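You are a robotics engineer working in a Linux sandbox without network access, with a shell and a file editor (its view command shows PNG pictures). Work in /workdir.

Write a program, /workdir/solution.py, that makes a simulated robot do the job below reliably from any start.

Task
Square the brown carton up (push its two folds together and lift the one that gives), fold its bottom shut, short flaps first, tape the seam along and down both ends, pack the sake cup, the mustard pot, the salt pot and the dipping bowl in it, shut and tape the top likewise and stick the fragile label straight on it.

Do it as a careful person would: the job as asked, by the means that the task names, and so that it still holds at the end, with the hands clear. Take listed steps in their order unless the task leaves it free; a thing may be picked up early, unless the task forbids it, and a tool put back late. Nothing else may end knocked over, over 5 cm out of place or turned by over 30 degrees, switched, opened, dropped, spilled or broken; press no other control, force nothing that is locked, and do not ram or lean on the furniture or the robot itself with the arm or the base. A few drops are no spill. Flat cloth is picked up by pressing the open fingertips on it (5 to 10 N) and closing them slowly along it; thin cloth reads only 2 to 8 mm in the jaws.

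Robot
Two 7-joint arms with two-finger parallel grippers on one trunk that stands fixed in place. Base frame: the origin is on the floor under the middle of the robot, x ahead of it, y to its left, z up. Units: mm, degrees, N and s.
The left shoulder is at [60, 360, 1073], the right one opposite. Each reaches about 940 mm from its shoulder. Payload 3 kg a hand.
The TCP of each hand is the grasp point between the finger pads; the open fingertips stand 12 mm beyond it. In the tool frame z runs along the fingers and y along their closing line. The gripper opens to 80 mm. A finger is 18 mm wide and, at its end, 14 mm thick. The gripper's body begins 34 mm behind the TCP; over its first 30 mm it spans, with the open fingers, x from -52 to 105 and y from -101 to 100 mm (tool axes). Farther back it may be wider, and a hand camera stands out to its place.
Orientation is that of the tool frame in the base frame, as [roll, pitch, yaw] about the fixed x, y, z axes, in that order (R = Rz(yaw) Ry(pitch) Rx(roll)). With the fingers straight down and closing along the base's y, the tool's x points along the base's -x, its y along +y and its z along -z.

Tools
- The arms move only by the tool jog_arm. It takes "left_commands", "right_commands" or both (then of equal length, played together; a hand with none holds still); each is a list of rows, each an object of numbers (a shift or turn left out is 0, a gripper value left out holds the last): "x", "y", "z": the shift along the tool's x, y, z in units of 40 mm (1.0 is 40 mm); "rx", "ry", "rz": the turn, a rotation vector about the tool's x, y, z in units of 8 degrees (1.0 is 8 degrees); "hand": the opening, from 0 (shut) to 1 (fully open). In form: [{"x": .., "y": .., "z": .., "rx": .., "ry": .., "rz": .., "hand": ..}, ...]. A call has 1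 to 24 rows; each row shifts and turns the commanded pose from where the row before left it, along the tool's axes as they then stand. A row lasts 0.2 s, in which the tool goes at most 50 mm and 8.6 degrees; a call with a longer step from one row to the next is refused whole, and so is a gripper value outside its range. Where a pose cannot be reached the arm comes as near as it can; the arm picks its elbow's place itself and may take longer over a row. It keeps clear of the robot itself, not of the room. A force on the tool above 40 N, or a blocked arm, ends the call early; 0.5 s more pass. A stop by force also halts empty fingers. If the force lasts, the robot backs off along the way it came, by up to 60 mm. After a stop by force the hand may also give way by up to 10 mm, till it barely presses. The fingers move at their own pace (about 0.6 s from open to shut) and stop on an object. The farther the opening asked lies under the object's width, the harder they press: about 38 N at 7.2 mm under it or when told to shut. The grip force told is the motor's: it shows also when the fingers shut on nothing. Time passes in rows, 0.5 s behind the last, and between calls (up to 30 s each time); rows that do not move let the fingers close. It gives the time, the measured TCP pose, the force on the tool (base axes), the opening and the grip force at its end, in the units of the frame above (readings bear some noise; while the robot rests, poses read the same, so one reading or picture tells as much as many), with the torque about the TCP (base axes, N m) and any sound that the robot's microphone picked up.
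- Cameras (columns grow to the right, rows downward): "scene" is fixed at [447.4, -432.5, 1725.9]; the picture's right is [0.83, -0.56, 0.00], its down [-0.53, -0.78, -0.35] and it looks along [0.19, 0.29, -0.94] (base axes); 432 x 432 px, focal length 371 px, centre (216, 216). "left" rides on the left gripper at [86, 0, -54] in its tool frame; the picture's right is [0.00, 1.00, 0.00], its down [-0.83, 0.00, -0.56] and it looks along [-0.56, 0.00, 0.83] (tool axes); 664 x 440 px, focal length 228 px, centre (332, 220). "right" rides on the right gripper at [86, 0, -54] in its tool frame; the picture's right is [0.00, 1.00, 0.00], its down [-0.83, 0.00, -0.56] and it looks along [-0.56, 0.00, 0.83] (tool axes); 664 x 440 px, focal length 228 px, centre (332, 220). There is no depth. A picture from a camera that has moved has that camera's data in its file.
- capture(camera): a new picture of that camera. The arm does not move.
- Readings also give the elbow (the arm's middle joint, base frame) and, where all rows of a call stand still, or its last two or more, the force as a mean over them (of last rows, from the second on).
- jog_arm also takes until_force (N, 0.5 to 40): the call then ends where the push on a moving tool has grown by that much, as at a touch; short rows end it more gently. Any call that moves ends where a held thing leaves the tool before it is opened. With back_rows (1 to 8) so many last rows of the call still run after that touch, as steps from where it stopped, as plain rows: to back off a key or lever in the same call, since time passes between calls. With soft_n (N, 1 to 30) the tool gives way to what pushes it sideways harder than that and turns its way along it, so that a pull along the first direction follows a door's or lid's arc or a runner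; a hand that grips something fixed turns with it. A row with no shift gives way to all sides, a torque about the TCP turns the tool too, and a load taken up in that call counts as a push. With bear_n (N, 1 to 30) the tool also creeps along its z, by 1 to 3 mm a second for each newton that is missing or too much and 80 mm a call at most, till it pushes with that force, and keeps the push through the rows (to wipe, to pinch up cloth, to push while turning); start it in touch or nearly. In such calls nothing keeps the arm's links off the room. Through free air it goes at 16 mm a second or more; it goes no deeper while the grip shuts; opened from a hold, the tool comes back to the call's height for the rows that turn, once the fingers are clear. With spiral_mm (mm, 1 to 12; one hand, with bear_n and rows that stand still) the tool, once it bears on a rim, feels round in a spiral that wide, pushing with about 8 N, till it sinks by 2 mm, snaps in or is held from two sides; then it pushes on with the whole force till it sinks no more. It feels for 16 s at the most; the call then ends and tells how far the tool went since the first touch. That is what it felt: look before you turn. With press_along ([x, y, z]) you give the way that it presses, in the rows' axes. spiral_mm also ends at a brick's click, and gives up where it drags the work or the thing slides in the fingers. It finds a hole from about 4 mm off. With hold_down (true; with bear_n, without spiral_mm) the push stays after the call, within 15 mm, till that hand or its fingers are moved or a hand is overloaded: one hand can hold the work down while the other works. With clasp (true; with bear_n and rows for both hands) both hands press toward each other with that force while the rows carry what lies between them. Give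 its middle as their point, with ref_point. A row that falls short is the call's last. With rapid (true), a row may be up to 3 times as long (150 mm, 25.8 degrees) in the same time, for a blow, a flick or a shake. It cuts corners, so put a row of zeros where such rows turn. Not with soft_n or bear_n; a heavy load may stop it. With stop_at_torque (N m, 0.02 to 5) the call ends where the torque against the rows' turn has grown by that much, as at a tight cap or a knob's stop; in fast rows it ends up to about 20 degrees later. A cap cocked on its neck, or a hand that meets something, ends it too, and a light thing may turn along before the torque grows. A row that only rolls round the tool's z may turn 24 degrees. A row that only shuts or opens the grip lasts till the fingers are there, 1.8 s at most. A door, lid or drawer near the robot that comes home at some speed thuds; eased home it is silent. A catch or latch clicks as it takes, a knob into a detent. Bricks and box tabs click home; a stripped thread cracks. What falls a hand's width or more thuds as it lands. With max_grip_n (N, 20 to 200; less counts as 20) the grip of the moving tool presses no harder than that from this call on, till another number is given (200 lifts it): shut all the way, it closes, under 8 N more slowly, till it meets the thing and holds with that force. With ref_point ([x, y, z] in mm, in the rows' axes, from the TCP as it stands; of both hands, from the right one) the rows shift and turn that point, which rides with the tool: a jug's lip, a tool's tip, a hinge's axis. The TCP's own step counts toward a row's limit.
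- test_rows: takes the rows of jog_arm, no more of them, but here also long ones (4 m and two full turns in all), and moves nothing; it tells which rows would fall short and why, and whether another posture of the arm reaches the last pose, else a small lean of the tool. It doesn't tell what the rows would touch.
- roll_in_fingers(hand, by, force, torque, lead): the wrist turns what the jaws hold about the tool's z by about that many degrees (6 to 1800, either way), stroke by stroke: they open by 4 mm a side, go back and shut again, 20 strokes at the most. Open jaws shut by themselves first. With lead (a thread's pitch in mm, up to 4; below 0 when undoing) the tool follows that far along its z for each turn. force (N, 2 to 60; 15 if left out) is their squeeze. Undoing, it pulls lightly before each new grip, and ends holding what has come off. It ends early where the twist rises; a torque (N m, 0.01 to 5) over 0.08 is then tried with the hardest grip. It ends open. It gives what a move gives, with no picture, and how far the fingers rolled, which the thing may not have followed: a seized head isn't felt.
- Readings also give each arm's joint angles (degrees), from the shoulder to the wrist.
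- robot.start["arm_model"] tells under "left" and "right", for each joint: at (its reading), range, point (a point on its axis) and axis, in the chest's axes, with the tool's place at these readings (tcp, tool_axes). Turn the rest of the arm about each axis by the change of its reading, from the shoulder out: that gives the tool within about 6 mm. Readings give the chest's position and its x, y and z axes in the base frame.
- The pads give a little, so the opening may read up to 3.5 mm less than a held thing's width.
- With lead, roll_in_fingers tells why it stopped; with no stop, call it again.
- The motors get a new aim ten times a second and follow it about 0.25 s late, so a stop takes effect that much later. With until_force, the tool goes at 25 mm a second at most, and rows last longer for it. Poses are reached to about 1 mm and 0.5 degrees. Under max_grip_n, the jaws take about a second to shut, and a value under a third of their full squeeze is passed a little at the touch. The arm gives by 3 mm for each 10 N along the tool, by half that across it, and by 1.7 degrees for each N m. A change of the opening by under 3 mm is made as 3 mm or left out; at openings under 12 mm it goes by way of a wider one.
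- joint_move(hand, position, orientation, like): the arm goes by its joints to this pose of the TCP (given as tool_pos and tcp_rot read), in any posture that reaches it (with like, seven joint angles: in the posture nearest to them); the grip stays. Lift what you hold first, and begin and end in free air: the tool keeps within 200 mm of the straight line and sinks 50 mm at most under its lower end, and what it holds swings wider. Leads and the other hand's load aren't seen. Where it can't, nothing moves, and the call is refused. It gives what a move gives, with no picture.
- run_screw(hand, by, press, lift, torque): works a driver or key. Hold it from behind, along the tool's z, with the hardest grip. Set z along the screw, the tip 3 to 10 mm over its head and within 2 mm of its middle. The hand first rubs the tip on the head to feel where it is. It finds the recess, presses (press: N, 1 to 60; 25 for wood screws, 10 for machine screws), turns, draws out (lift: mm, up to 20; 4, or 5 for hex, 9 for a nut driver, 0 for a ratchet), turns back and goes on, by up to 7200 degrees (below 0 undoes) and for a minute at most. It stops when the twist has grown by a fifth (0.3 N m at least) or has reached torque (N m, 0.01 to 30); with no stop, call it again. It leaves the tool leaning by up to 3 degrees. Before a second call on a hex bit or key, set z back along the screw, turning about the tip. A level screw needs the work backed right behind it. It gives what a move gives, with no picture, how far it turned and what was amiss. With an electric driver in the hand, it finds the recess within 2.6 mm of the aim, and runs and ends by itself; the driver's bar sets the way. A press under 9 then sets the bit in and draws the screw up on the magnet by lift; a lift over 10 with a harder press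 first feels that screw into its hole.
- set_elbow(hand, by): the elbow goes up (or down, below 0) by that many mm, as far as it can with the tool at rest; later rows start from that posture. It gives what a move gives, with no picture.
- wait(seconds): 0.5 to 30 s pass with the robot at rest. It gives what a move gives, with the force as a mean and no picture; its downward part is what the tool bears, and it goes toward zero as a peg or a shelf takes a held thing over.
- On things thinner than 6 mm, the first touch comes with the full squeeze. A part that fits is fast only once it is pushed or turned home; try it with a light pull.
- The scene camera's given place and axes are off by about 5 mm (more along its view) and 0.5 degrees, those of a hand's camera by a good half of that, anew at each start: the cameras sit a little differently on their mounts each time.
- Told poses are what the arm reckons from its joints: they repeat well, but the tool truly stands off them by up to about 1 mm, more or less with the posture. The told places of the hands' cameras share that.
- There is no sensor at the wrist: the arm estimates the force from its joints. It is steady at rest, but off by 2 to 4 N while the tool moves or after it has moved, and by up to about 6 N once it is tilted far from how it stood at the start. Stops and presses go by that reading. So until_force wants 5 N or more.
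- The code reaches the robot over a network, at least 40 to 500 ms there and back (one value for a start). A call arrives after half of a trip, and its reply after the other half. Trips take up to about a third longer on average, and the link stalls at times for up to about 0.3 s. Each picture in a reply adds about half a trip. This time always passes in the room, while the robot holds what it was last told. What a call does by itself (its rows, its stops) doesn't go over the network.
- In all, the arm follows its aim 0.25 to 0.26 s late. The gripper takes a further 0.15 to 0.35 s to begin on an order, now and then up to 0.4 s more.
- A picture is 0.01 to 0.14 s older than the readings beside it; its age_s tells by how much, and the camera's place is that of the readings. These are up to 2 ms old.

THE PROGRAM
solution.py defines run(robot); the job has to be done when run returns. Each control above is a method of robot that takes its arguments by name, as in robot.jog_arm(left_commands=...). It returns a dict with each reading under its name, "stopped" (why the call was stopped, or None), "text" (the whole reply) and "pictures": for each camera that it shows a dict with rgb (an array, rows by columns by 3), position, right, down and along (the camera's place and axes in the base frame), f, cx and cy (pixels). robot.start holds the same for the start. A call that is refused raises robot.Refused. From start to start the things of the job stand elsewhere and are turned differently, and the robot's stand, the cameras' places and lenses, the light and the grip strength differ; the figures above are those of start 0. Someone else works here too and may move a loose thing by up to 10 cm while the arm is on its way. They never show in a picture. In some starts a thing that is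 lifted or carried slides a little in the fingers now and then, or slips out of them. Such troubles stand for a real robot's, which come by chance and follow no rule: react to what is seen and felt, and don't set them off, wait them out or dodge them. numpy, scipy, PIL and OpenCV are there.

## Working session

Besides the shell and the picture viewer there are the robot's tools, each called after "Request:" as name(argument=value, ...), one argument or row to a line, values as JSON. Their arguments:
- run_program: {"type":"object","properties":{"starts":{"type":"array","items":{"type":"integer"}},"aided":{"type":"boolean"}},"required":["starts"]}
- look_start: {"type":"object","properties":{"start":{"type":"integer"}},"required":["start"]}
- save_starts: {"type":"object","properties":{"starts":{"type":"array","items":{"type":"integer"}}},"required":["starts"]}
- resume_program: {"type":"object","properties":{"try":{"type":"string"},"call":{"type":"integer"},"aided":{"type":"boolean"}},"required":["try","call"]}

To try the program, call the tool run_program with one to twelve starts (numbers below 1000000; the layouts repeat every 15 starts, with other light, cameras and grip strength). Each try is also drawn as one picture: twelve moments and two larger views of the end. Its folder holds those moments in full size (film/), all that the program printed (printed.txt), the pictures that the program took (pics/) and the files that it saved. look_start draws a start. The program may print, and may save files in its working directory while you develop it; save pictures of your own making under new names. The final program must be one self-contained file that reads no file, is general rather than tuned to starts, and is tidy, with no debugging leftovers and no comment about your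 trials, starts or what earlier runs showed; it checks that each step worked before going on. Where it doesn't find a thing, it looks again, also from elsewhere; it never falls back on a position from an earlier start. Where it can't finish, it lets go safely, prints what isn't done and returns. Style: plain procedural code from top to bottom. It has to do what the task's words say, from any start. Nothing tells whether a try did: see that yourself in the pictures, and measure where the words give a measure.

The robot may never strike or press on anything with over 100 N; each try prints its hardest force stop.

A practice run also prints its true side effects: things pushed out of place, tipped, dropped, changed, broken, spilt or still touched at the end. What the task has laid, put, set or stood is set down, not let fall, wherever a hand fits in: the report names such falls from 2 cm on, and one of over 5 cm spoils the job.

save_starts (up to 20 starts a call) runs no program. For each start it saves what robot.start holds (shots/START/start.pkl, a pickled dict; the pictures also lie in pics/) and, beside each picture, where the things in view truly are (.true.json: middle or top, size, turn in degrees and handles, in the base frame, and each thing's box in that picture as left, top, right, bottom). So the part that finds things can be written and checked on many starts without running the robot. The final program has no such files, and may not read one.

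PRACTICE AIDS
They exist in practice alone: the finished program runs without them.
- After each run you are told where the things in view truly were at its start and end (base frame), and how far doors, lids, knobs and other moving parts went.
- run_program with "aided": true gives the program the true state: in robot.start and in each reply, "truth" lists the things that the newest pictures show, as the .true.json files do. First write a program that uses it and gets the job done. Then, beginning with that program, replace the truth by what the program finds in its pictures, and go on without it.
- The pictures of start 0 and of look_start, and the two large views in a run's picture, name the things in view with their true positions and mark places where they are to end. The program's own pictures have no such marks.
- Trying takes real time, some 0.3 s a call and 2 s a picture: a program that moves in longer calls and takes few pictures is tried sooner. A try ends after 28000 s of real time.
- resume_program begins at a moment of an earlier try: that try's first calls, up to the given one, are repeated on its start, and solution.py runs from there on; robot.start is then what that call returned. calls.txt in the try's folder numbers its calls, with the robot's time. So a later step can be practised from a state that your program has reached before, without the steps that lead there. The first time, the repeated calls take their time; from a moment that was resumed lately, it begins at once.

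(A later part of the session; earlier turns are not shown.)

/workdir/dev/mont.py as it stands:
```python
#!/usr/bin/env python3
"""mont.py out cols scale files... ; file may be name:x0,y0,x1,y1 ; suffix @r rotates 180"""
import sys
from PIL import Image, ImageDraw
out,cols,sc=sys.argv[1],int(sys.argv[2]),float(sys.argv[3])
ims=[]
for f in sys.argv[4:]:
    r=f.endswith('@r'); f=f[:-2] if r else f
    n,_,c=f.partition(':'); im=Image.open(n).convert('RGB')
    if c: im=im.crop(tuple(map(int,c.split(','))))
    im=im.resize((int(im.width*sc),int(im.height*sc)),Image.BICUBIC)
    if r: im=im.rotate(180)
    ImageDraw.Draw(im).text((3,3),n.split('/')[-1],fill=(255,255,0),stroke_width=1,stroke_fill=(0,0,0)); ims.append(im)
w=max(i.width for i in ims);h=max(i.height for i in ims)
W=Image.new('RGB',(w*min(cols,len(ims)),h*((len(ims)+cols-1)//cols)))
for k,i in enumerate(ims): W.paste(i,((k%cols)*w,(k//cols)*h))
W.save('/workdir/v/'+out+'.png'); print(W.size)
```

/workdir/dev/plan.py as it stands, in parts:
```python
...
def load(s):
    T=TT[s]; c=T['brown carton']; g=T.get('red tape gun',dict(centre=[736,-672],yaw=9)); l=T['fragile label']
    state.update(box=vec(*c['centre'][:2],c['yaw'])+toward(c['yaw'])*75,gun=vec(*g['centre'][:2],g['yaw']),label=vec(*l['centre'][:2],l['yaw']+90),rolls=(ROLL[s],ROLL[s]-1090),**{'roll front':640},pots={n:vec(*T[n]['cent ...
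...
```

View /workdir/v/a.png

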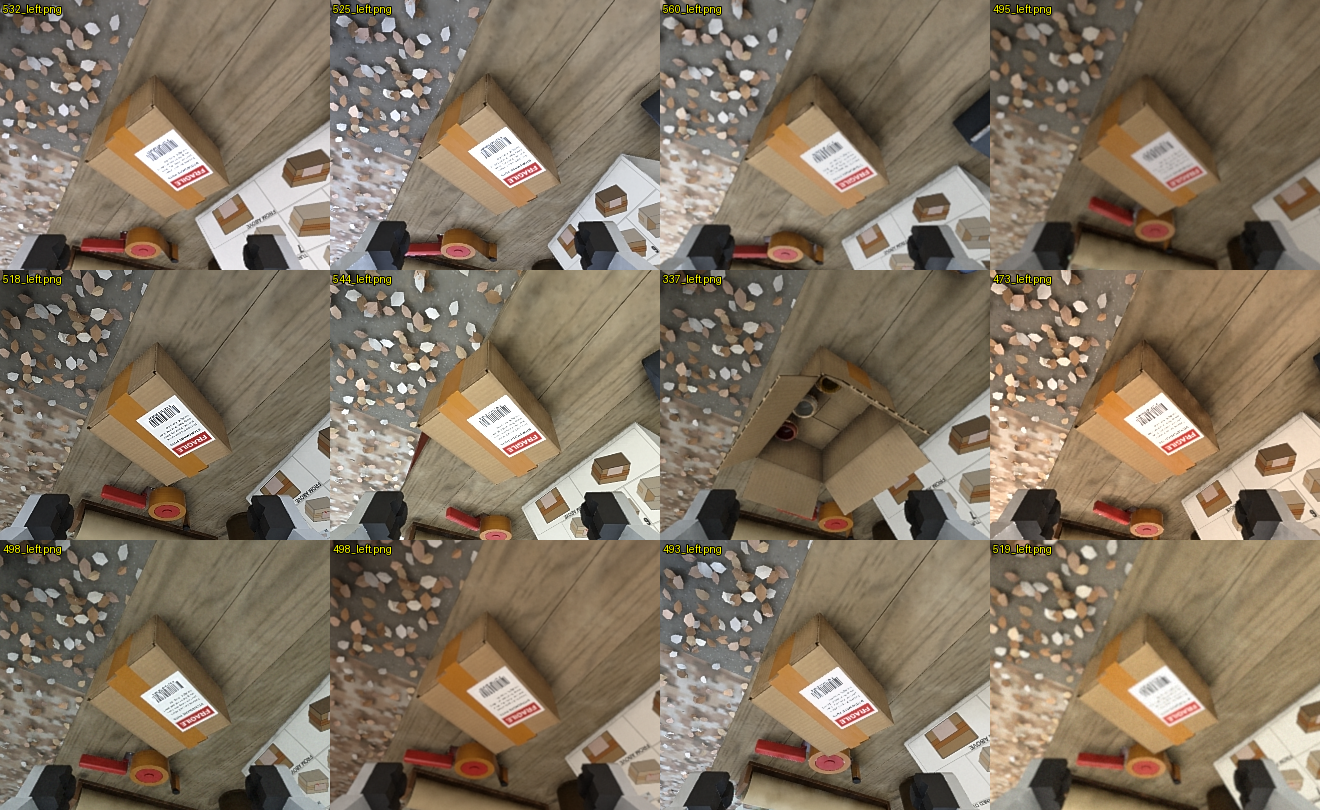

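Request:
run_program(
  starts=[171,172,173,174,175,176,177,178,179,180,181,182],
)

```text
start 171: the program ran to its end; ended at 1154 s after 446 calls; force stops 1, the hardest at 40 N; side effects: none; picture: runs/115_start171/film.png
truly, at the start (base frame, mm): brown carton middle [712.0, -159.0, 742.0], turned -99.0 degrees; sake cup middle [798.0, 165.0, 760.0], turned 172.0 degrees; brown carton inside top [668.0, -152.0, 818.0], turned -99.0 degrees; mustard pot middle [887.0, -34.0, 761.0], turned -3.0 degrees; salt pot middle [788.0, 3.0, 759.0], turned 97.0 degrees; dipping bowl middle [788.0, 239.0, 757.0], turned 85.0 degrees; fragile label middle [897.0, 153.0, 815.0], turned -107.0 degrees; brown carton back bottom flap middle [600.0, -293.0, 751.0], turned to 0.0 degrees (shut 90.0, open 0.0); brown carton front bottom flap middle [624.0, -145.0, 742.0], turned to 0.0 degrees (shut 90.0, open 0.0); brown carton back wall middle [687.0, -307.0, 751.0], turned to 178.0 degrees (shut 90.0, open 0.0); brown carton left bottom flap middle [633.0, -116.0, 748.0], turned to 0.0 degrees (shut 90.0, open 0.0); label feeder middle [922.0, 145.0, 777.0], turned -107.0 degrees; brown carton left wall middle [716.0, -130.0, 748.0], turned to 2.0 degrees (shut 90.0, open 0.0); brown carton back top flap middle [775.0, -322.0, 751.0], turned to 0.0 degrees (shut 90.0, open 0.0); brown carton front top flap middle [799.0, -174.0, 742.0], turned to 0.0 degrees (shut 90.0, open 0.0); brown carton left top flap middle [800.0, -143.0, 748.0], turned to 0.0 degrees (shut 90.0, open 0.0)
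truly, at the end (base frame, mm): brown carton middle [654.0, -247.0, 792.0], turned 159.0 degrees; fragile label middle [690.0, -140.0, 845.0], turned -111.0 degrees; red tape gun middle [794.0, -495.0, 769.0], turned -2.0 degrees; brown carton right top flap middle [615.0, -148.0, 839.0], turned to 89.9 degrees (shut 90.0, open 0.0); brown carton back top flap middle [689.0, -136.0, 843.0], turned to 90.2 degrees (shut 90.0, open 0.0); brown carton right wall middle [578.0, -136.0, 792.0], turned to 87.5 degrees (shut 90.0, open 0.0); brown carton front top flap middle [668.0, -211.0, 843.0], turned to 90.2 degrees (shut 90.0, open 0.0); brown carton back wall middle [703.0, -101.0, 792.0], turned to 92.5 degrees (shut 90.0, open 0.0); brown carton left top flap middle [742.0, -199.0, 839.0], turned to 89.9 degrees (shut 90.0, open 0.0); brown carton left wall middle [779.0, -211.0, 792.0], turned to 87.5 degrees (shut 90.0, open 0.0)
truly, parts that move: brown carton back bottom flap turns from 90 (shut) to 0 (open) degrees: 0 at the start, -2.2 to 90.3 on the way, 90 at the end; brown carton front bottom flap turns from 90 (shut) to 0 (open) degrees: 0 at the start, -0.2 to 90.3 on the way, 90 at the end; brown carton back wall turns from 90 (shut) to 0 (open) degrees: 178 at the start, 45.5 to 178 on the way, 92.5 at the end; brown carton left bottom flap turns from 90 (shut) to 0 (open) degrees: 0 at the start, 0 to 144.9 on the way, 89.7 at the end; brown carton left wall turns from 90 (shut) to 0 (open) degrees: 2 at the start, 2 to 134.5 on the way, 87.5 at the end; brown carton back top flap turns from 90 (shut) to 0 (open) degrees: 0 at the start, -88.3 to 90.3 on the way, 90.2 at the end; brown carton front top flap turns from 90 (shut) to 0 (open) degrees: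 0 at the start, -89.9 to 90.5 on the way, 90.2 at the end; brown carton left top flap turns from 90 (shut) to 0 (open) degrees: 0 at the start, -60.7 to 124.4 on the way, 89.9 at the end
The carton is packed, taped and labelled.

start 172: the program ran to its end; ended at 1207 s after 440 calls; force stops 0; side effects: none; picture: runs/115_start172/film.png
truly, at the start (base frame, mm): sake cup middle [678.0, -4.0, 760.0], turned 106.0 degrees; brown carton inside top [663.0, -311.0, 818.0], turned -67.0 degrees; mustard pot middle [596.0, 170.0, 761.0], turned -150.0 degrees; salt pot middle [910.0, -175.0, 759.0], turned -180.0 degrees; dipping bowl middle [777.0, 128.0, 757.0], turned -15.0 degrees; fragile label middle [865.0, 55.0, 815.0], turned -95.0 degrees; brown carton left bottom flap middle [614.0, -299.0, 748.0], turned to 0.0 degrees (shut 90.0, open 0.0); brown carton front bottom flap middle [622.0, -329.0, 742.0], turned to 0.0 degrees (shut 90.0, open 0.0); brown carton back bottom flap middle [680.0, -467.0, 751.0], turned to 0.0 degrees (shut 90.0, open 0.0); brown carton left wall middle [692.0, -267.0, 748.0], turned to 2.0 degrees (shut 90.0, open 0.0); brown carton back wall middle [762.0, -433.0, 751.0], turned to 178.0 degrees (shut 90.0, open 0.0); brown carton left top flap middle [771.0, -234.0, 748.0], turned to 0.0 degrees (shut 90.0, open 0.0); brown carton front top flap middle [786.0, -260.0, 742.0], turned to 0.0 degrees (shut 90.0, open 0.0); brown carton back top flap middle [843.0, -398.0, 751.0], turned to 0.0 degrees (shut 90.0, open 0.0)
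truly, at the end (base frame, mm): brown carton middle [653.0, -248.0, 792.0], turned 159.0 degrees; fragile label middle [692.0, -141.0, 845.0], turned -111.0 degrees; red tape gun middle [736.0, -656.0, 769.0], turned 9.0 degrees; brown carton right top flap middle [613.0, -150.0, 839.0], turned to 89.9 degrees (shut 90.0, open 0.0); brown carton back top flap middle [688.0, -138.0, 843.0], turned to 90.2 degrees (shut 90.0, open 0.0); brown carton right wall middle [577.0, -137.0, 792.0], turned to 87.6 degrees (shut 90.0, open 0.0); brown carton front top flap middle [666.0, -212.0, 843.0], turned to 90.1 degrees (shut 90.0, open 0.0); brown carton back wall middle [701.0, -102.0, 792.0], turned to 92.4 degrees (shut 90.0, open 0.0); brown carton left top flap middle [741.0, -200.0, 839.0], turned to 89.9 degrees (shut 90.0, open 0.0); brown carton left wall middle [777.0, -212.0, 792.0], turned to 87.6 degrees (shut 90.0, open 0.0); brown carton front bottom flap middle [666.0, -212.0, 742.0], turned to 90.0 degrees (shut 90.0, open 0.0); label feeder middle [891.0, 53.0, 777.0], turned -95.0 degrees
truly, parts that move: brown carton left bottom flap turns from 90 (shut) to 0 (open) degrees: 0 at the start, 0 to 146.4 on the way, 89.7 at the end; brown carton front bottom flap turns from 90 (shut) to 0 (open) degrees: 0 at the start, -0.1 to 90.3 on the way, 90 at the end; brown carton back bottom flap turns from 90 (shut) to 0 (open) degrees: 0 at the start, -2.2 to 90.3 on the way, 90 at the end; brown carton left wall turns from 90 (shut) to 0 (open) degrees: 2 at the start, 2 to 134.4 on the way, 87.6 at the end; brown carton back wall turns from 90 (shut) to 0 (open) degrees: 178 at the start, 45.6 to 178 on the way, 92.4 at the end; brown carton left top flap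 turns from 90 (shut) to 0 (open) degrees: 0 at the start, -59.6 to 128.6 on the way, 89.9 at the end; brown carton front top flap turns from 90 (shut) to 0 (open) degrees: 0 at the start, -89.3 to 90.4 on the way, 90.1 at the end; brown carton back top flap turns from 90 (shut) to 0 (open) degrees: 0 at the start, -88.2 to 90.3 on the way, 90.2 at the end
The carton is packed, taped and labelled.

start 173: the program ran to its end; ended at 1081 s after 420 calls; force stops 0; side effects: none; picture: runs/115_start173/film.png
truly, at the start (base frame, mm): brown carton middle [757.0, -215.0, 742.0], turned -77.0 degrees; sake cup middle [710.0, -36.0, 760.0], turned -23.0 degrees; brown carton inside top [714.0, -225.0, 818.0], turned -77.0 degrees; mustard pot middle [730.0, 153.0, 761.0], turned 20.0 degrees; salt pot middle [636.0, 178.0, 759.0], turned -172.0 degrees; dipping bowl middle [596.0, 74.0, 757.0], turned -175.0 degrees; fragile label middle [909.0, 89.0, 815.0], turned -81.0 degrees; brown carton left bottom flap middle [668.0, -204.0, 748.0], turned to 0.0 degrees (shut 90.0, open 0.0); brown carton front bottom flap middle [670.0, -235.0, 742.0], turned to 0.0 degrees (shut 90.0, open 0.0); brown carton back bottom flap middle [703.0, -381.0, 751.0], turned to 0.0 degrees (shut 90.0, open 0.0); brown carton left wall middle [751.0, -186.0, 748.0], turned to 2.0 degrees (shut 90.0, open 0.0); brown carton back wall middle [790.0, -362.0, 751.0], turned to 178.0 degrees (shut 90.0, open 0.0); brown carton left top flap middle [833.0, -167.0, 748.0], turned to 0.0 degrees (shut 90.0, open 0.0); brown carton front top flap middle [844.0, -196.0, 742.0], turned to 0.0 degrees (shut 90.0, open 0.0)
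truly, at the end (base frame, mm): brown carton middle [651.0, -247.0, 792.0], turned 159.0 degrees; fragile label middle [685.0, -138.0, 845.0], turned -111.0 degrees; red tape gun middle [782.0, -591.0, 769.0], turned 34.0 degrees; brown carton right top flap middle [613.0, -148.0, 839.0], turned to 89.9 degrees (shut 90.0, open 0.0); brown carton back top flap middle [687.0, -138.0, 843.0], turned to 90.3 degrees (shut 90.0, open 0.0); brown carton right wall middle [577.0, -136.0, 792.0], turned to 87.6 degrees (shut 90.0, open 0.0); brown carton front top flap middle [665.0, -212.0, 843.0], turned to 90.2 degrees (shut 90.0, open 0.0); brown carton back wall middle [701.0, -102.0, 792.0], turned to 92.4 degrees (shut 90.0, open 0.0); brown carton left top flap middle [740.0, -201.0, 839.0], turned to 89.9 degrees (shut 90.0, open 0.0); brown carton left wall middle [776.0, -214.0, 792.0], turned to 87.6 degrees (shut 90.0, open 0.0)
truly, parts that move: brown carton left bottom flap turns from 90 (shut) to 0 (open) degrees: 0 at the start, 0 to 144.9 on the way, 89.7 at the end; brown carton front bottom flap turns from 90 (shut) to 0 (open) degrees: 0 at the start, 0 to 90.3 on the way, 90 at the end; brown carton back bottom flap turns from 90 (shut) to 0 (open) degrees: 0 at the start, -2.1 to 90.3 on the way, 90 at the end; brown carton left wall turns from 90 (shut) to 0 (open) degrees: 2 at the start, 2 to 134.9 on the way, 87.6 at the end; brown carton back wall turns from 90 (shut) to 0 (open) degrees: 178 at the start, 45.1 to 178 on the way, 92.4 at the end; brown carton left top flap turns from 90 (shut) to 0 (open) degrees: 0 at the start, -59.8 to 126 on the way, 89.9 at the end; brown carton front top flap turns from 90 (shut) to 0 (open) degrees: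 0 at the start, -88.7 to 90.3 on the way, 90.2 at the end; brown carton back top flap turns from 90 (shut) to 0 (open) degrees: 0 at the start, -88.7 to 90.3 on the way, 90.3 at the end
The carton is packed, taped and labelled.

start 174: the program ran to its end; ended at 1284 s after 462 calls; force stops 0; side effects: none; picture: runs/115_start174/film.png
truly, at the start (base frame, mm): brown carton middle [746.0, -152.0, 742.0], turned -90.0 degrees; sake cup middle [662.0, 43.0, 760.0], turned 145.0 degrees; brown carton inside top [701.0, -152.0, 818.0], turned -90.0 degrees; mustard pot middle [629.0, 248.0, 761.0], turned -92.0 degrees; salt pot middle [759.0, 186.0, 759.0], turned -168.0 degrees; dipping bowl middle [790.0, 51.0, 757.0], turned -19.0 degrees; fragile label middle [888.0, 140.0, 815.0], turned -81.0 degrees; brown carton back bottom flap middle [658.0, -303.0, 751.0], turned to 0.0 degrees (shut 90.0, open 0.0); brown carton front bottom flap middle [657.0, -153.0, 742.0], turned to 0.0 degrees (shut 90.0, open 0.0); brown carton left bottom flap middle [661.0, -123.0, 748.0], turned to 0.0 degrees (shut 90.0, open 0.0); brown carton back wall middle [747.0, -302.0, 751.0], turned to 178.0 degrees (shut 90.0, open 0.0); brown carton left wall middle [746.0, -122.0, 748.0], turned to 2.0 degrees (shut 90.0, open 0.0); brown carton back top flap middle [836.0, -301.0, 751.0], turned to 0.0 degrees (shut 90.0, open 0.0); brown carton front top flap middle [835.0, -151.0, 742.0], turned to 0.0 degrees (shut 90.0, open 0.0); brown carton left top flap middle [831.0, -121.0, 748.0], turned to 0.0 degrees (shut 90.0, open 0.0); label feeder middle [914.0, 144.0, 777.0], turned -81.0 degrees
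truly, at the end (base frame, mm): brown carton middle [649.0, -246.0, 792.0], turned 158.0 degrees; fragile label middle [690.0, -139.0, 845.0], turned -111.0 degrees; red tape gun middle [790.0, -550.0, 769.0], turned 24.0 degrees; brown carton right top flap middle [612.0, -146.0, 839.0], turned to 89.9 degrees (shut 90.0, open 0.0); brown carton back top flap middle [687.0, -136.0, 843.0], turned to 90.3 degrees (shut 90.0, open 0.0); brown carton right wall middle [576.0, -133.0, 792.0], turned to 87.7 degrees (shut 90.0, open 0.0); brown carton front top flap middle [663.0, -210.0, 843.0], turned to 90.1 degrees (shut 90.0, open 0.0); brown carton back wall middle [701.0, -101.0, 792.0], turned to 92.3 degrees (shut 90.0, open 0.0); brown carton left top flap middle [738.0, -200.0, 839.0], turned to 89.9 degrees (shut 90.0, open 0.0); brown carton left wall middle [774.0, -213.0, 792.0], turned to 87.7 degrees (shut 90.0, open 0.0); brown carton front bottom flap middle [663.0, -210.0, 742.0], turned to 90.0 degrees (shut 90.0, open 0.0)
truly, parts that move: brown carton back bottom flap turns from 90 (shut) to 0 (open) degrees: 0 at the start, -2.1 to 90.3 on the way, 90 at the end; brown carton front bottom flap turns from 90 (shut) to 0 (open) degrees: 0 at the start, -0.2 to 90.3 on the way, 90 at the end; brown carton left bottom flap turns from 90 (shut) to 0 (open) degrees: 0 at the start, 0 to 144.6 on the way, 89.7 at the end; brown carton back wall turns from 90 (shut) to 0 (open) degrees: 178 at the start, 45.8 to 178 on the way, 92.3 at the end; brown carton left wall turns from 90 (shut) to 0 (open) degrees: 2 at the start, 2 to 134.2 on the way, 87.7 at the end; brown carton back top flap turns from 90 (shut) to 0 (open) degrees: 0 at the start, -87.8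 to 90.3 on the way, 90.3 at the end; brown carton front top flap turns from 90 (shut) to 0 (open) degrees: 0 at the start, -89.7 to 90.5 on the way, 90.1 at the end; brown carton left top flap turns from 90 (shut) to 0 (open) degrees: 0 at the start, -59.5 to 126.9 on the way, 89.9 at the end
The carton is packed, taped and labelled.

start 175: the program ran to its end; ended at 1712 s after 637 calls; force stops 0; side effects: none; picture: runs/115_start175/film.png
truly, at the start (base frame, mm): brown carton middle [758.0, -144.0, 742.0], turned -90.0 degrees; sake cup middle [721.0, 102.0, 760.0], turned 0.0 degrees; brown carton inside top [713.0, -144.0, 818.0], turned -90.0 degrees; mustard pot middle [783.0, 21.0, 761.0], turned 158.0 degrees; salt pot middle [767.0, 193.0, 759.0], turned 63.0 degrees; dipping bowl middle [639.0, 199.0, 757.0], turned 67.0 degrees; fragile label middle [898.0, 83.0, 815.0], turned -98.0 degrees; brown carton back bottom flap middle [668.0, -294.0, 751.0], turned to 0.0 degrees (shut 90.0, open 0.0); brown carton front bottom flap middle [669.0, -144.0, 742.0], turned to 0.0 degrees (shut 90.0, open 0.0); brown carton left bottom flap middle [673.0, -114.0, 748.0], turned to 0.0 degrees (shut 90.0, open 0.0); brown carton back wall middle [756.0, -294.0, 751.0], turned to 178.0 degrees (shut 90.0, open 0.0); brown carton left wall middle [758.0, -114.0, 748.0], turned to 2.0 degrees (shut 90.0, open 0.0); brown carton back top flap middle [845.0, -295.0, 751.0], turned to 0.0 degrees (shut 90.0, open 0.0); brown carton front top flap middle [846.0, -145.0, 742.0], turned to 0.0 degrees (shut 90.0, open 0.0); brown carton left top flap middle [843.0, -115.0, 748.0], turned to 0.0 degrees (shut 90.0, open 0.0)
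truly, at the end (base frame, mm): brown carton middle [652.0, -250.0, 792.0], turned 160.0 degrees; fragile label middle [681.0, -139.0, 845.0], turned -110.0 degrees; red tape gun middle [755.0, -601.0, 769.0], turned 34.0 degrees; brown carton right top flap middle [612.0, -152.0, 839.0], turned to 89.9 degrees (shut 90.0, open 0.0); brown carton back top flap middle [686.0, -139.0, 843.0], turned to 90.2 degrees (shut 90.0, open 0.0); brown carton right wall middle [576.0, -140.0, 792.0], turned to 87.6 degrees (shut 90.0, open 0.0); brown carton front top flap middle [666.0, -214.0, 843.0], turned to 90.1 degrees (shut 90.0, open 0.0); brown carton back wall middle [699.0, -104.0, 792.0], turned to 92.4 degrees (shut 90.0, open 0.0); brown carton left top flap middle [740.0, -202.0, 839.0], turned to 89.9 degrees (shut 90.0, open 0.0); brown carton left wall middle [776.0, -213.0, 792.0], turned to 87.6 degrees (shut 90.0, open 0.0); brown carton front bottom flap middle [666.0, -214.0, 742.0], turned to 90.0 degrees (shut 90.0, open 0.0)
truly, parts that move: brown carton back bottom flap turns from 90 (shut) to 0 (open) degrees: 0 at the start, -2.1 to 90.3 on the way, 90 at the end; brown carton front bottom flap turns from 90 (shut) to 0 (open) degrees: 0 at the start, -0.4 to 90.4 on the way, 90 at the end; brown carton left bottom flap turns from 90 (shut) to 0 (open) degrees: 0 at the start, 0 to 143.7 on the way, 89.7 at the end; brown carton back wall turns from 90 (shut) to 0 (open) degrees: 178 at the start, 45.5 to 178 on the way, 92.4 at the end; brown carton left wall turns from 90 (shut) to 0 (open) degrees: 2 at the start, 2 to 134.5 on the way, 87.6 at the end; brown carton back top flap turns from 90 (shut) to 0 (open) degrees: 0 at the start, -88.6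 to 90.3 on the way, 90.2 at the end; brown carton front top flap turns from 90 (shut) to 0 (open) degrees: 0 at the start, -89.8 to 90.5 on the way, 90.1 at the end; brown carton left top flap turns from 90 (shut) to 0 (open) degrees: 0 at the start, -59.7 to 127.8 on the way, 89.9 at the end
The carton is packed, taped and labelled.

start 176: the program ran to its end; ended at 1150 s after 452 calls; force stops 0; side effects: none; picture: runs/115_start176/film.png
truly, at the start (base frame, mm): brown carton middle [687.0, -265.0, 742.0], turned -99.0 degrees; sake cup middle [650.0, 71.0, 760.0], turned 91.0 degrees; brown carton inside top [643.0, -258.0, 818.0], turned -99.0 degrees; mustard pot middle [824.0, -88.0, 761.0], turned 101.0 degrees; salt pot middle [781.0, -2.0, 759.0], turned -56.0 degrees; dipping bowl middle [711.0, 185.0, 757.0], turned 124.0 degrees; fragile label middle [899.0, 46.0, 815.0], turned -91.0 degrees; brown carton back bottom flap middle [575.0, -399.0, 751.0], turned to 0.0 degrees (shut 90.0, open 0.0); brown carton back wall middle [663.0, -413.0, 751.0], turned to 178.0 degrees (shut 90.0, open 0.0); brown carton front bottom flap middle [599.0, -251.0, 742.0], turned to 0.0 degrees (shut 90.0, open 0.0); brown carton left bottom flap middle [608.0, -222.0, 748.0], turned to 0.0 degrees (shut 90.0, open 0.0); brown carton back top flap middle [751.0, -427.0, 751.0], turned to 0.0 degrees (shut 90.0, open 0.0); brown carton left wall middle [692.0, -235.0, 748.0], turned to 2.0 degrees (shut 90.0, open 0.0); brown carton front top flap middle [775.0, -279.0, 742.0], turned to 0.0 degrees (shut 90.0, open 0.0); brown carton left top flap middle [775.0, -249.0, 748.0], turned to 0.0 degrees (shut 90.0, open 0.0); red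 tape gun middle [751.0, -641.0, 769.0], turned 30.0 degrees
truly, at the end (base frame, mm): brown carton middle [652.0, -246.0, 792.0], turned 160.0 degrees; fragile label middle [689.0, -138.0, 845.0], turned -111.0 degrees; red tape gun middle [753.0, -633.0, 769.0], turned 31.0 degrees; brown carton right top flap middle [612.0, -148.0, 839.0], turned to 89.9 degrees (shut 90.0, open 0.0); brown carton back top flap middle [686.0, -136.0, 843.0], turned to 90.3 degrees (shut 90.0, open 0.0); brown carton right wall middle [576.0, -135.0, 792.0], turned to 87.5 degrees (shut 90.0, open 0.0); brown carton front top flap middle [665.0, -210.0, 843.0], turned to 90.1 degrees (shut 90.0, open 0.0); brown carton back wall middle [700.0, -100.0, 792.0], turned to 92.5 degrees (shut 90.0, open 0.0); brown carton left top flap middle [740.0, -198.0, 839.0], turned to 89.9 degrees (shut 90.0, open 0.0); brown carton left wall middle [776.0, -210.0, 792.0], turned to 87.5 degrees (shut 90.0, open 0.0); brown carton front bottom flap middle [665.0, -210.0, 742.0], turned to 90.0 degrees (shut 90.0, open 0.0)
truly, parts that move: brown carton back bottom flap turns from 90 (shut) to 0 (open) degrees: 0 at the start, -2.1 to 90.3 on the way, 90 at the end; brown carton back wall turns from 90 (shut) to 0 (open) degrees: 178 at the start, 45.2 to 178 on the way, 92.5 at the end; brown carton front bottom flap turns from 90 (shut) to 0 (open) degrees: 0 at the start, -0.3 to 90.3 on the way, 90 at the end; brown carton left bottom flap turns from 90 (shut) to 0 (open) degrees: 0 at the start, 0 to 146.2 on the way, 89.7 at the end; brown carton back top flap turns from 90 (shut) to 0 (open) degrees: 0 at the start, -88.2 to 90.3 on the way, 90.3 at the end; brown carton left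 wall turns from 90 (shut) to 0 (open) degrees: 2 at the start, 2 to 134.8 on the way, 87.5 at the end; brown carton front top flap turns from 90 (shut) to 0 (open) degrees: 0 at the start, -90.1 to 90.5 on the way, 90.1 at the end; brown carton left top flap turns from 90 (shut) to 0 (open) degrees: 0 at the start, -59.3 to 126.3 on the way, 89.9 at the end
The carton is packed, taped and labelled.

start 177: the program ran to its end; ended at 1129 s after 444 calls; force stops 0; side effects: none; picture: runs/115_start177/film.png
truly, at the start (base frame, mm): brown carton middle [736.0, -35.0, 742.0], turned -82.0 degrees; sake cup middle [728.0, 129.0, 760.0], turned 131.0 degrees; brown carton inside top [692.0, -41.0, 818.0], turned -82.0 degrees; mustard pot middle [748.0, 405.0, 761.0], turned -166.0 degrees; salt pot middle [661.0, 399.0, 759.0], turned -73.0 degrees; dipping bowl middle [656.0, 264.0, 757.0], turned 8.0 degrees; fragile label middle [873.0, 322.0, 815.0], turned -120.0 degrees; brown carton front bottom flap middle [648.0, -47.0, 742.0], turned to 0.0 degrees (shut 90.0, open 0.0); brown carton left bottom flap middle [648.0, -17.0, 748.0], turned to 0.0 degrees (shut 90.0, open 0.0); brown carton back bottom flap middle [668.0, -196.0, 751.0], turned to 0.0 degrees (shut 90.0, open 0.0); brown carton left wall middle [732.0, -5.0, 748.0], turned to 2.0 degrees (shut 90.0, open 0.0); brown carton back wall middle [756.0, -184.0, 751.0], turned to 178.0 degrees (shut 90.0, open 0.0); brown carton left top flap middle [816.0, 6.0, 748.0], turned to 0.0 degrees (shut 90.0, open 0.0); brown carton front top flap middle [824.0, -23.0, 742.0], turned to 0.0 degrees (shut 90.0, open 0.0); brown carton back top flap middle [844.0, -172.0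, 751.0], turned to 0.0 degrees (shut 90.0, open 0.0); label feeder middle [895.0, 309.0, 777.0], turned -120.0 degrees
truly, at the end (base frame, mm): brown carton middle [654.0, -250.0, 792.0], turned 160.0 degrees; fragile label middle [687.0, -140.0, 845.0], turned -112.0 degrees; red tape gun middle [784.0, -418.0, 769.0], turned -9.0 degrees; brown carton front top flap middle [668.0, -214.0, 843.0], turned to 90.2 degrees (shut 90.0, open 0.0); brown carton left top flap middle [742.0, -202.0, 839.0], turned to 90.0 degrees (shut 90.0, open 0.0); brown carton right top flap middle [614.0, -152.0, 839.0], turned to 90.0 degrees (shut 90.0, open 0.0); brown carton left wall middle [778.0, -214.0, 792.0], turned to 87.5 degrees (shut 90.0, open 0.0); brown carton back top flap middle [688.0, -140.0, 843.0], turned to 90.3 degrees (shut 90.0, open 0.0); brown carton right wall middle [578.0, -140.0, 792.0], turned to 87.5 degrees (shut 90.0, open 0.0); brown carton back wall middle [702.0, -104.0, 792.0], turned to 92.5 degrees (shut 90.0, open 0.0)
truly, parts that move: brown carton front bottom flap turns from 90 (shut) to 0 (open) degrees: 0 at the start, -0.4 to 90.3 on the way, 90 at the end; brown carton left bottom flap turns from 90 (shut) to 0 (open) degrees: 0 at the start, 0 to 146.8 on the way, 89.7 at the end; brown carton back bottom flap turns from 90 (shut) to 0 (open) degrees: 0 at the start, -2.2 to 90.3 on the way, 90 at the end; brown carton left wall turns from 90 (shut) to 0 (open) degrees: 2 at the start, 2 to 133.9 on the way, 87.5 at the end; brown carton back wall turns from 90 (shut) to 0 (open) degrees: 178 at the start, 46.1 to 178 on the way, 92.5 at the end; brown carton left top flap turns from 90 (shut) to 0 (open) degrees: 0 at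 the start, -60.7 to 126.3 on the way, 90 at the end; brown carton front top flap turns from 90 (shut) to 0 (open) degrees: 0 at the start, -89.5 to 90.5 on the way, 90.2 at the end; brown carton back top flap turns from 90 (shut) to 0 (open) degrees: 0 at the start, -88.5 to 90.3 on the way, 90.3 at the end
The carton is packed, taped and labelled.

start 178: the program ran to its end; ended at 1514 s after 551 calls; force stops 0; side effects: none; picture: runs/115_start178/film.png
truly, at the start (base frame, mm): brown carton middle [731.0, -73.0, 742.0], turned -93.0 degrees; sake cup middle [625.0, 235.0, 760.0], turned 134.0 degrees; brown carton inside top [686.0, -71.0, 818.0], turned -93.0 degrees; mustard pot middle [718.0, 243.0, 761.0], turned -49.0 degrees; salt pot middle [894.0, 91.0, 759.0], turned -24.0 degrees; dipping bowl middle [649.0, 121.0, 757.0], turned 172.0 degrees; fragile label middle [862.0, 282.0, 815.0], turned -81.0 degrees; brown carton back bottom flap middle [634.0, -218.0, 751.0], turned to 0.0 degrees (shut 90.0, open 0.0); brown carton right bottom flap middle [636.0, -248.0, 744.0], turned to -0.0 degrees (shut 90.0, open 0.0); brown carton back wall middle [723.0, -223.0, 751.0], turned to 178.0 degrees (shut 90.0, open 0.0); brown carton right wall middle [721.0, -253.0, 744.0], turned to 2.0 degrees (shut 90.0, open 0.0); brown carton back top flap middle [811.0, -228.0, 751.0], turned to 0.0 degrees (shut 90.0, open 0.0); brown carton right top flap middle [806.0, -258.0, 744.0], turned to -0.0 degrees (shut 90.0, open 0.0); brown carton front bottom flap middle [642.0, -68.0, 742.0], turned to 0.0 degrees (shut 90.0, open 0.0); brown carton left bottom flap middle [648.0, -39.0, 748.0], turned to 0.0 degrees (shut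 90.0, open 0.0); brown carton left wall middle [733.0, -43.0, 748.0], turned to 2.0 degrees (shut 90.0, open 0.0)
truly, at the end (base frame, mm): brown carton middle [656.0, -250.0, 792.0], turned 160.0 degrees; fragile label middle [694.0, -144.0, 845.0], turned -111.0 degrees; red tape gun middle [820.0, -461.0, 769.0], turned 1.0 degrees; brown carton right top flap middle [616.0, -151.0, 839.0], turned to 89.9 degrees (shut 90.0, open 0.0); brown carton back top flap middle [691.0, -140.0, 843.0], turned to 90.2 degrees (shut 90.0, open 0.0); brown carton left top flap middle [744.0, -202.0, 839.0], turned to 89.9 degrees (shut 90.0, open 0.0); brown carton front top flap middle [669.0, -214.0, 843.0], turned to 90.1 degrees (shut 90.0, open 0.0); brown carton left wall middle [780.0, -214.0, 792.0], turned to 87.6 degrees (shut 90.0, open 0.0); brown carton right wall middle [580.0, -139.0, 792.0], turned to 87.6 degrees (shut 90.0, open 0.0); brown carton back wall middle [704.0, -104.0, 792.0], turned to 92.4 degrees (shut 90.0, open 0.0); scrap crock middle [1170.0, -450.0, 824.0], turned -90.0 degrees
truly, parts that move: brown carton back bottom flap turns from 90 (shut) to 0 (open) degrees: 0 at the start, -2.1 to 90.3 on the way, 90 at the end; brown carton right bottom flap turns from 90 (shut) to 0 (open) degrees: -0 at the start, -0 to 146.5 on the way, 89.7 at the end; brown carton back wall turns from 90 (shut) to 0 (open) degrees: 178 at the start, 46 to 178 on the way, 92.4 at the end; brown carton right wall turns from 90 (shut) to 0 (open) degrees: 2 at the start, 2 to 134 on the way, 87.6 at the end; brown carton back top flap turns from 90 (shut) to 0 (open) degrees: 0 at the start, -87.7 to 90.3 on the way, 90.2 at the end; brown carton right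 top flap turns from 90 (shut) to 0 (open) degrees: -0 at the start, -58.3 to 122.2 on the way, 89.9 at the end; brown carton front bottom flap turns from 90 (shut) to 0 (open) degrees: 0 at the start, -0.5 to 90.3 on the way, 90 at the end; brown carton left bottom flap turns from 90 (shut) to 0 (open) degrees: 0 at the start, 0 to 145 on the way, 89.7 at the end
The carton is packed, taped and labelled.

start 179: the program ran to its end; ended at 1199 s after 456 calls; force stops 0; side effects: none; picture: runs/115_start179/film.png
truly, at the start (base frame, mm): brown carton middle [762.0, -235.0, 742.0], turned -84.0 degrees; sake cup middle [676.0, -17.0, 760.0], turned 65.0 degrees; brown carton inside top [718.0, -240.0, 818.0], turned -84.0 degrees; mustard pot middle [789.0, -9.0, 761.0], turned 163.0 degrees; salt pot middle [754.0, 163.0, 759.0], turned -166.0 degrees; dipping bowl middle [722.0, 70.0, 757.0], turned 177.0 degrees; fragile label middle [892.0, 91.0, 815.0], turned -109.0 degrees; brown carton left bottom flap middle [674.0, -215.0, 748.0], turned to 0.0 degrees (shut 90.0, open 0.0); brown carton front bottom flap middle [674.0, -245.0, 742.0], turned to 0.0 degrees (shut 90.0, open 0.0); label feeder middle [916.0, 83.0, 777.0], turned -109.0 degrees; brown carton back bottom flap middle [691.0, -394.0, 751.0], turned to 0.0 degrees (shut 90.0, open 0.0); brown carton right bottom flap middle [698.0, -424.0, 744.0], turned to -0.0 degrees (shut 90.0, open 0.0)
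truly, at the end (base frame, mm): brown carton middle [649.0, -247.0, 792.0], turned 160.0 degrees; fragile label middle [687.0, -140.0, 845.0], turned -110.0 degrees; red tape gun middle [904.0, -602.0, 769.0], turned -15.0 degrees; brown carton right top flap middle [610.0, -149.0, 839.0], turned to 89.9 degrees (shut 90.0, open 0.0); brown carton back top flap middle [685.0, -137.0, 843.0], turned to 90.2 degrees (shut 90.0, open 0.0); brown carton right wall middle [574.0, -136.0, 792.0], turned to 88.2 degrees (shut 90.0, open 0.0); brown carton front top flap middle [663.0, -211.0, 843.0], turned to 90.2 degrees (shut 90.0, open 0.0); brown carton back wall middle [699.0, -101.0, 792.0], turned to 91.8 degrees (shut 90.0, open 0.0); brown carton left top flap middle [738.0, -199.0, 839.0], turned to 89.9 degrees (shut 90.0, open 0.0); brown carton left wall middle [774.0, -211.0, 792.0], turned to 88.2 degrees (shut 90.0, open 0.0); carton leaflet middle [1057.0, -265.0, 873.0], turned -90.0 degrees
truly, parts that move: brown carton left bottom flap turns from 90 (shut) to 0 (open) degrees: 0 at the start, 0 to 143.4 on the way, 89.7 at the end; brown carton front bottom flap turns from 90 (shut) to 0 (open) degrees: 0 at the start, 0 to 90.3 on the way, 90 at the end; brown carton back bottom flap turns from 90 (shut) to 0 (open) degrees: 0 at the start, -2.1 to 90.3 on the way, 90 at the end; brown carton right bottom flap turns from 90 (shut) to 0 (open) degrees: -0 at the start, -0 to 144.6 on the way, 89.7 at the end; brown carton back wall turns from 90 (shut) to 0 (open) degrees: 178 at the start, 45.7 to 178 on the way, 91.8 at the end; brown carton left wall turns from 90 (shut) to 0 (open) degrees: 2 at the start, 2 to 134.3 on the way, 88.2 at the end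; brown carton back top flap turns from 90 (shut) to 0 (open) degrees: 0 at the start, -88.8 to 90.3 on the way, 90.2 at the end; brown carton front top flap turns from 90 (shut) to 0 (open) degrees: 0 at the start, -89.3 to 90.5 on the way, 90.2 at the end
The carton is packed, taped and labelled.

start 180: the program ran to its end; ended at 1337 s after 442 calls; force stops 0; side effects: none; picture: runs/115_start180/film.png
truly, at the start (base frame, mm): brown carton middle [759.0, -274.0, 742.0], turned -83.0 degrees; sake cup middle [710.0, 59.0, 760.0], turned 129.0 degrees; brown carton inside top [715.0, -280.0, 818.0], turned -83.0 degrees; mustard pot middle [655.0, 155.0, 761.0], turned -132.0 degrees; salt pot middle [787.0, -99.0, 759.0], turned -110.0 degrees; dipping bowl middle [639.0, -90.0, 757.0], turned -165.0 degrees; fragile label middle [831.0, 96.0, 815.0], turned -88.0 degrees; brown carton front bottom flap middle [671.0, -285.0, 742.0], turned to 0.0 degrees (shut 90.0, open 0.0); brown carton left bottom flap middle [671.0, -255.0, 748.0], turned to 0.0 degrees (shut 90.0, open 0.0); brown carton back bottom flap middle [689.0, -434.0, 751.0], turned to 0.0 degrees (shut 90.0, open 0.0); label feeder middle [857.0, 97.0, 777.0], turned -88.0 degrees; brown carton right bottom flap middle [697.0, -463.0, 744.0], turned to -0.0 degrees (shut 90.0, open 0.0); brown carton left wall middle [755.0, -244.0, 748.0], turned to 2.0 degrees (shut 90.0, open 0.0); brown carton back wall middle [777.0, -423.0, 751.0], turned to 178.0 degrees (shut 90.0, open 0.0)
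truly, at the end (base frame, mm): brown carton middle [652.0, -246.0, 792.0], turned 159.0 degrees; fragile label middle [682.0, -138.0, 845.0], turned -112.0 degrees; red tape gun middle [893.0, -602.0, 769.0], turned -3.0 degrees; brown carton right top flap middle [613.0, -147.0, 839.0], turned to 89.9 degrees (shut 90.0, open 0.0); brown carton back top flap middle [687.0, -136.0, 843.0], turned to 90.2 degrees (shut 90.0, open 0.0); brown carton right wall middle [576.0, -135.0, 792.0], turned to 87.5 degrees (shut 90.0, open 0.0); brown carton front top flap middle [665.0, -211.0, 843.0], turned to 90.1 degrees (shut 90.0, open 0.0); brown carton back wall middle [701.0, -101.0, 792.0], turned to 92.5 degrees (shut 90.0, open 0.0); brown carton left top flap middle [740.0, -199.0, 839.0], turned to 89.9 degrees (shut 90.0, open 0.0); brown carton left wall middle [776.0, -211.0, 792.0], turned to 87.5 degrees (shut 90.0, open 0.0); brown carton front bottom flap middle [665.0, -210.0, 742.0], turned to 90.0 degrees (shut 90.0, open 0.0); scrap crock middle [1170.0, -600.0, 824.0], turned -90.0 degrees; label feeder middle [857.0, 97.0, 777.0], turned -88.0 degrees
truly, parts that move: brown carton front bottom flap turns from 90 (shut) to 0 (open) degrees: 0 at the start, -0.3 to 90.3 on the way, 90 at the end; brown carton left bottom flap turns from 90 (shut) to 0 (open) degrees: 0 at the start, 0 to 146.3 on the way, 89.7 at the end; brown carton back bottom flap turns from 90 (shut) to 0 (open) degrees: 0 at the start, -2.1 to 90.3 on the way, 90 at the end; brown carton right bottom flap turns from 90 (shut) to 0 (open) degrees: -0 at the start, -0 to 145.3 on the way, 89.7 at the end; brown carton left wall turns from 90 (shut) to 0 (open) degrees: 2 at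 the start, 2 to 134.3 on the way, 87.5 at the end; brown carton back wall turns from 90 (shut) to 0 (open) degrees: 178 at the start, 45.7 to 178 on the way, 92.5 at the end; brown carton back top flap turns from 90 (shut) to 0 (open) degrees: 0 at the start, -88.4 to 90.3 on the way, 90.2 at the end; brown carton left top flap turns from 90 (shut) to 0 (open) degrees: 0 at the start, -59.7 to 124.9 on the way, 89.9 at the end
The carton is packed, taped and labelled.

start 181: the program ran to its end; ended at 1326 s after 518 calls; force stops 0; side effects: none; picture: runs/115_start181/film.png
truly, at the start (base frame, mm): brown carton middle [714.0, -143.0, 742.0], turned -80.0 degrees; sake cup middle [595.0, 59.0, 760.0], turned -89.0 degrees; brown carton inside top [670.0, -151.0, 818.0], turned -80.0 degrees; mustard pot middle [776.0, 181.0, 761.0], turned 35.0 degrees; salt pot middle [687.0, 32.0, 759.0], turned -87.0 degrees; dipping bowl middle [888.0, -37.0, 757.0], turned 157.0 degrees; fragile label middle [903.0, 106.0, 815.0], turned -105.0 degrees; brown carton back bottom flap middle [653.0, -307.0, 751.0], turned to 0.0 degrees (shut 90.0, open 0.0); brown carton back wall middle [740.0, -291.0, 751.0], turned to 178.0 degrees (shut 90.0, open 0.0); brown carton front bottom flap middle [626.0, -159.0, 742.0], turned to 0.0 degrees (shut 90.0, open 0.0); brown carton left bottom flap middle [625.0, -129.0, 748.0], turned to 0.0 degrees (shut 90.0, open 0.0); label feeder middle [928.0, 100.0, 777.0], turned -105.0 degrees; brown carton back top flap middle [828.0, -275.0, 751.0], turned to 0.0 degrees (shut 90.0, open 0.0); brown carton left wall middle [708.0, -114.0, 748.0], turned to 2.0 degrees (shut 90.0, open 0.0); brown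 carton left top flap middle [792.0, -98.0, 748.0], turned to 0.0 degrees (shut 90.0, open 0.0)
truly, at the end (base frame, mm): brown carton middle [653.0, -248.0, 792.0], turned 160.0 degrees; fragile label middle [689.0, -141.0, 845.0], turned -110.0 degrees; red tape gun middle [856.0, -583.0, 769.0], turned -13.0 degrees; brown carton right top flap middle [613.0, -150.0, 839.0], turned to 89.9 degrees (shut 90.0, open 0.0); brown carton back top flap middle [687.0, -138.0, 843.0], turned to 90.3 degrees (shut 90.0, open 0.0); brown carton right wall middle [576.0, -138.0, 792.0], turned to 87.6 degrees (shut 90.0, open 0.0); brown carton front top flap middle [666.0, -212.0, 843.0], turned to 90.2 degrees (shut 90.0, open 0.0); brown carton back wall middle [700.0, -102.0, 792.0], turned to 92.4 degrees (shut 90.0, open 0.0); brown carton left top flap middle [741.0, -200.0, 839.0], turned to 89.9 degrees (shut 90.0, open 0.0); brown carton left wall middle [777.0, -211.0, 792.0], turned to 87.6 degrees (shut 90.0, open 0.0); scrap crock middle [1170.0, -600.0, 824.0], turned -90.0 degrees; carton leaflet middle [1043.0, -242.0, 873.0], turned -92.0 degrees
truly, parts that move: brown carton back bottom flap turns from 90 (shut) to 0 (open) degrees: 0 at the start, -2.2 to 90.3 on the way, 90 at the end; brown carton back wall turns from 90 (shut) to 0 (open) degrees: 178 at the start, 45.7 to 178 on the way, 92.4 at the end; brown carton front bottom flap turns from 90 (shut) to 0 (open) degrees: 0 at the start, -0.4 to 90.3 on the way, 90 at the end; brown carton left bottom flap turns from 90 (shut) to 0 (open) degrees: 0 at the start, 0 to 146.4 on the way, 89.7 at the end; brown carton back top flap turns from 90 (shut) to 0 (open) degrees: 0 at the start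, -88.2 to 90.3 on the way, 90.3 at the end; brown carton left wall turns from 90 (shut) to 0 (open) degrees: 2 at the start, 2 to 134.3 on the way, 87.6 at the end; brown carton left top flap turns from 90 (shut) to 0 (open) degrees: 0 at the start, -60.4 to 126.3 on the way, 89.9 at the end; brown carton front top flap turns from 90 (shut) to 0 (open) degrees: 0 at the start, -88.2 to 90.5 on the way, 90.2 at the end
The carton is packed, taped and labelled.

start 182: the program ran to its end; ended at 1172 s after 428 calls; force stops 0; side effects: none; picture: runs/115_start182/film.png
truly, at the start (base frame, mm): brown carton middle [712.0, -91.0, 742.0], turned -84.0 degrees; sake cup middle [866.0, 35.0, 760.0], turned 104.0 degrees; brown carton inside top [668.0, -95.0, 818.0], turned -84.0 degrees; mustard pot middle [576.0, 194.0, 761.0], turned -72.0 degrees; salt pot middle [733.0, 301.0, 759.0], turned 41.0 degrees; dipping bowl middle [766.0, 90.0, 757.0], turned -19.0 degrees; fragile label middle [887.0, 215.0, 815.0], turned -108.0 degrees; brown carton back bottom flap middle [641.0, -249.0, 751.0], turned to 0.0 degrees (shut 90.0, open 0.0); brown carton back wall middle [729.0, -240.0, 751.0], turned to 178.0 degrees (shut 90.0, open 0.0); brown carton back top flap middle [817.0, -230.0, 751.0], turned to 0.0 degrees (shut 90.0, open 0.0); brown carton front bottom flap middle [624.0, -100.0, 742.0], turned to 0.0 degrees (shut 90.0, open 0.0); brown carton left bottom flap middle [625.0, -70.0, 748.0], turned to 0.0 degrees (shut 90.0, open 0.0); brown carton left wall middle [709.0, -61.0, 748.0], turned to 2.0 degrees (shut 90.0, open 0.0); red tape gun middle [755.0, -463.0, 769.0], turned 10.0 degrees; brown carton front top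 flap middle [801.0, -81.0, 742.0], turned to 0.0 degrees (shut 90.0, open 0.0); brown carton left top flap middle [794.0, -51.0, 748.0], turned to 0.0 degrees (shut 90.0, open 0.0)
truly, at the end (base frame, mm): brown carton middle [649.0, -247.0, 792.0], turned 159.0 degrees; fragile label middle [683.0, -138.0, 845.0], turned -111.0 degrees; red tape gun middle [754.0, -462.0, 769.0], turned 10.0 degrees; brown carton right top flap middle [610.0, -148.0, 839.0], turned to 89.9 degrees (shut 90.0, open 0.0); brown carton front top flap middle [663.0, -211.0, 843.0], turned to 90.1 degrees (shut 90.0, open 0.0); brown carton back top flap middle [685.0, -137.0, 843.0], turned to 90.2 degrees (shut 90.0, open 0.0); brown carton left top flap middle [737.0, -201.0, 839.0], turned to 89.9 degrees (shut 90.0, open 0.0); brown carton right wall middle [574.0, -135.0, 792.0], turned to 87.5 degrees (shut 90.0, open 0.0); brown carton left wall middle [773.0, -213.0, 792.0], turned to 87.5 degrees (shut 90.0, open 0.0); brown carton back wall middle [699.0, -102.0, 792.0], turned to 92.5 degrees (shut 90.0, open 0.0)
truly, parts that move: brown carton back bottom flap turns from 90 (shut) to 0 (open) degrees: 0 at the start, -2.1 to 90.3 on the way, 90 at the end; brown carton back wall turns from 90 (shut) to 0 (open) degrees: 178 at the start, 45.7 to 178 on the way, 92.5 at the end; brown carton back top flap turns from 90 (shut) to 0 (open) degrees: 0 at the start, -88.6 to 90.3 on the way, 90.2 at the end; brown carton front bottom flap turns from 90 (shut) to 0 (open) degrees: 0 at the start, -0.1 to 90.3 on the way, 90 at the end; brown carton left bottom flap turns from 90 (shut) to 0 (open) degrees: 0 at the start, 0 to 145.2 on the way, 89.7 at the end; brown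 carton left wall turns from 90 (shut) to 0 (open) degrees: 2 at the start, 2 to 134.3 on the way, 87.5 at the end; brown carton front top flap turns from 90 (shut) to 0 (open) degrees: 0 at the start, -89 to 90.5 on the way, 90.1 at the end; brown carton left top flap turns from 90 (shut) to 0 (open) degrees: 0 at the start, -59.8 to 124.2 on the way, 89.9 at the end
The carton is packed, taped and labelled.
```

```bash
cd /workdir && rm -rf src_115 && cp -r src src_115 && cat > dev/chk.py <<'EOF'
import glob,os,subprocess,json,sys,numpy as np
run=sys.argv[1]; pots=[]; bot=[]; top=[]
for r in sorted(glob.glob(f'/workdir/runs/{run}_start*')):
    cams=[]
    for p in sorted(glob.glob(r+'/pics/*.json')):
        if 'scene' in p or 'true' in p: continue
        d=json.load(open(p)); d=d.get('camera',d) if isinstance(d.get('camera'),dict) else d
        cams.append((p[:-5]+'.png',d))
    if not pots and not bot: print(cams[5][1])
    g=lambda d,*ks: next(np.array(d[k]) for k in ks if k in d)
    P=[(p,g(d,'position','pos'),g(d,'along','forward')) for p,d in cams]
    inbox=[p for p,x,a in P if 'right' in p and abs(x[2]-1030)<4 and a[2]<-0.995]
    ends=[(p,x) for p,x,a in P if abs(a[2]+0.83)<0.02 and abs(abs(a[0])-0.525)<0.04 and (abs(x[2]-1059.5)<5 or abs(x[2]-985.5)<5) and abs(x[1]+180)<130 and abs(x[0]-672)>170]
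    b=[p for p,x in ends if x[2]>1020]; t=[p for p,x in ends if x[2]<1020]
    print(r[-3:],len(inbox),[os.path.basename(p)[:5] for p in b+t])
    pots+=inbox[-1:]; bot+=b[-2:]; top+=t[-2:]
M=lambda o,c,s,fs,crop: subprocess.run(['python3','/workdir/dev/mont.py',o,str(c),str(s)]+[f+crop for f in fs])
M('a',6,1,pots,':222,135,442,305'); M('b',8,0.62,bot+top,':202,40,462,330')
EOF
cd dev && python3 chk.py 115
```

```text
(1320, 340)
(1288, 1074)
{'position': [639.9, -259.7, 1038.1], 'right': [0.8654, 0.5011, -0.0006], 'down': [0.4568, -0.7883, 0.4124], 'along': [0.2062, -0.3572, -0.911], 'f': 227.8, 'cx': 332.0, 'cy': 220.0, 'age_s': 0.034}
171 6 ['211_l', '215_r', '455_l', '459_r']
172 6 ['217_l', '221_r', '451_l', '454_r']
173 6 ['181_l', '184_r', '427_l', '430_r']
174 6 ['221_l', '225_r', '472_l', '475_r']
175 6 ['278_l', '281_r', '369_l', '372_r', '653_l', '656_r']
176 6 ['199_l', '202_r', '455_l', '458_r']
177 6 ['189_l', '193_r', '451_l', '455_r']
178 6 ['171_l', '174_r', '241_l', '245_r', '315_l', '318_r', '565_l', '568_r']
179 6 ['216_l', '219_r', '465_l', '468_r']
180 6 ['203_l', '207_r', '453_l', '456_r']
181 7 ['208_l', '212_r', '530_l', '533_r']
182 6 ['176_l', '179_r', '435_l', '438_r']
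```

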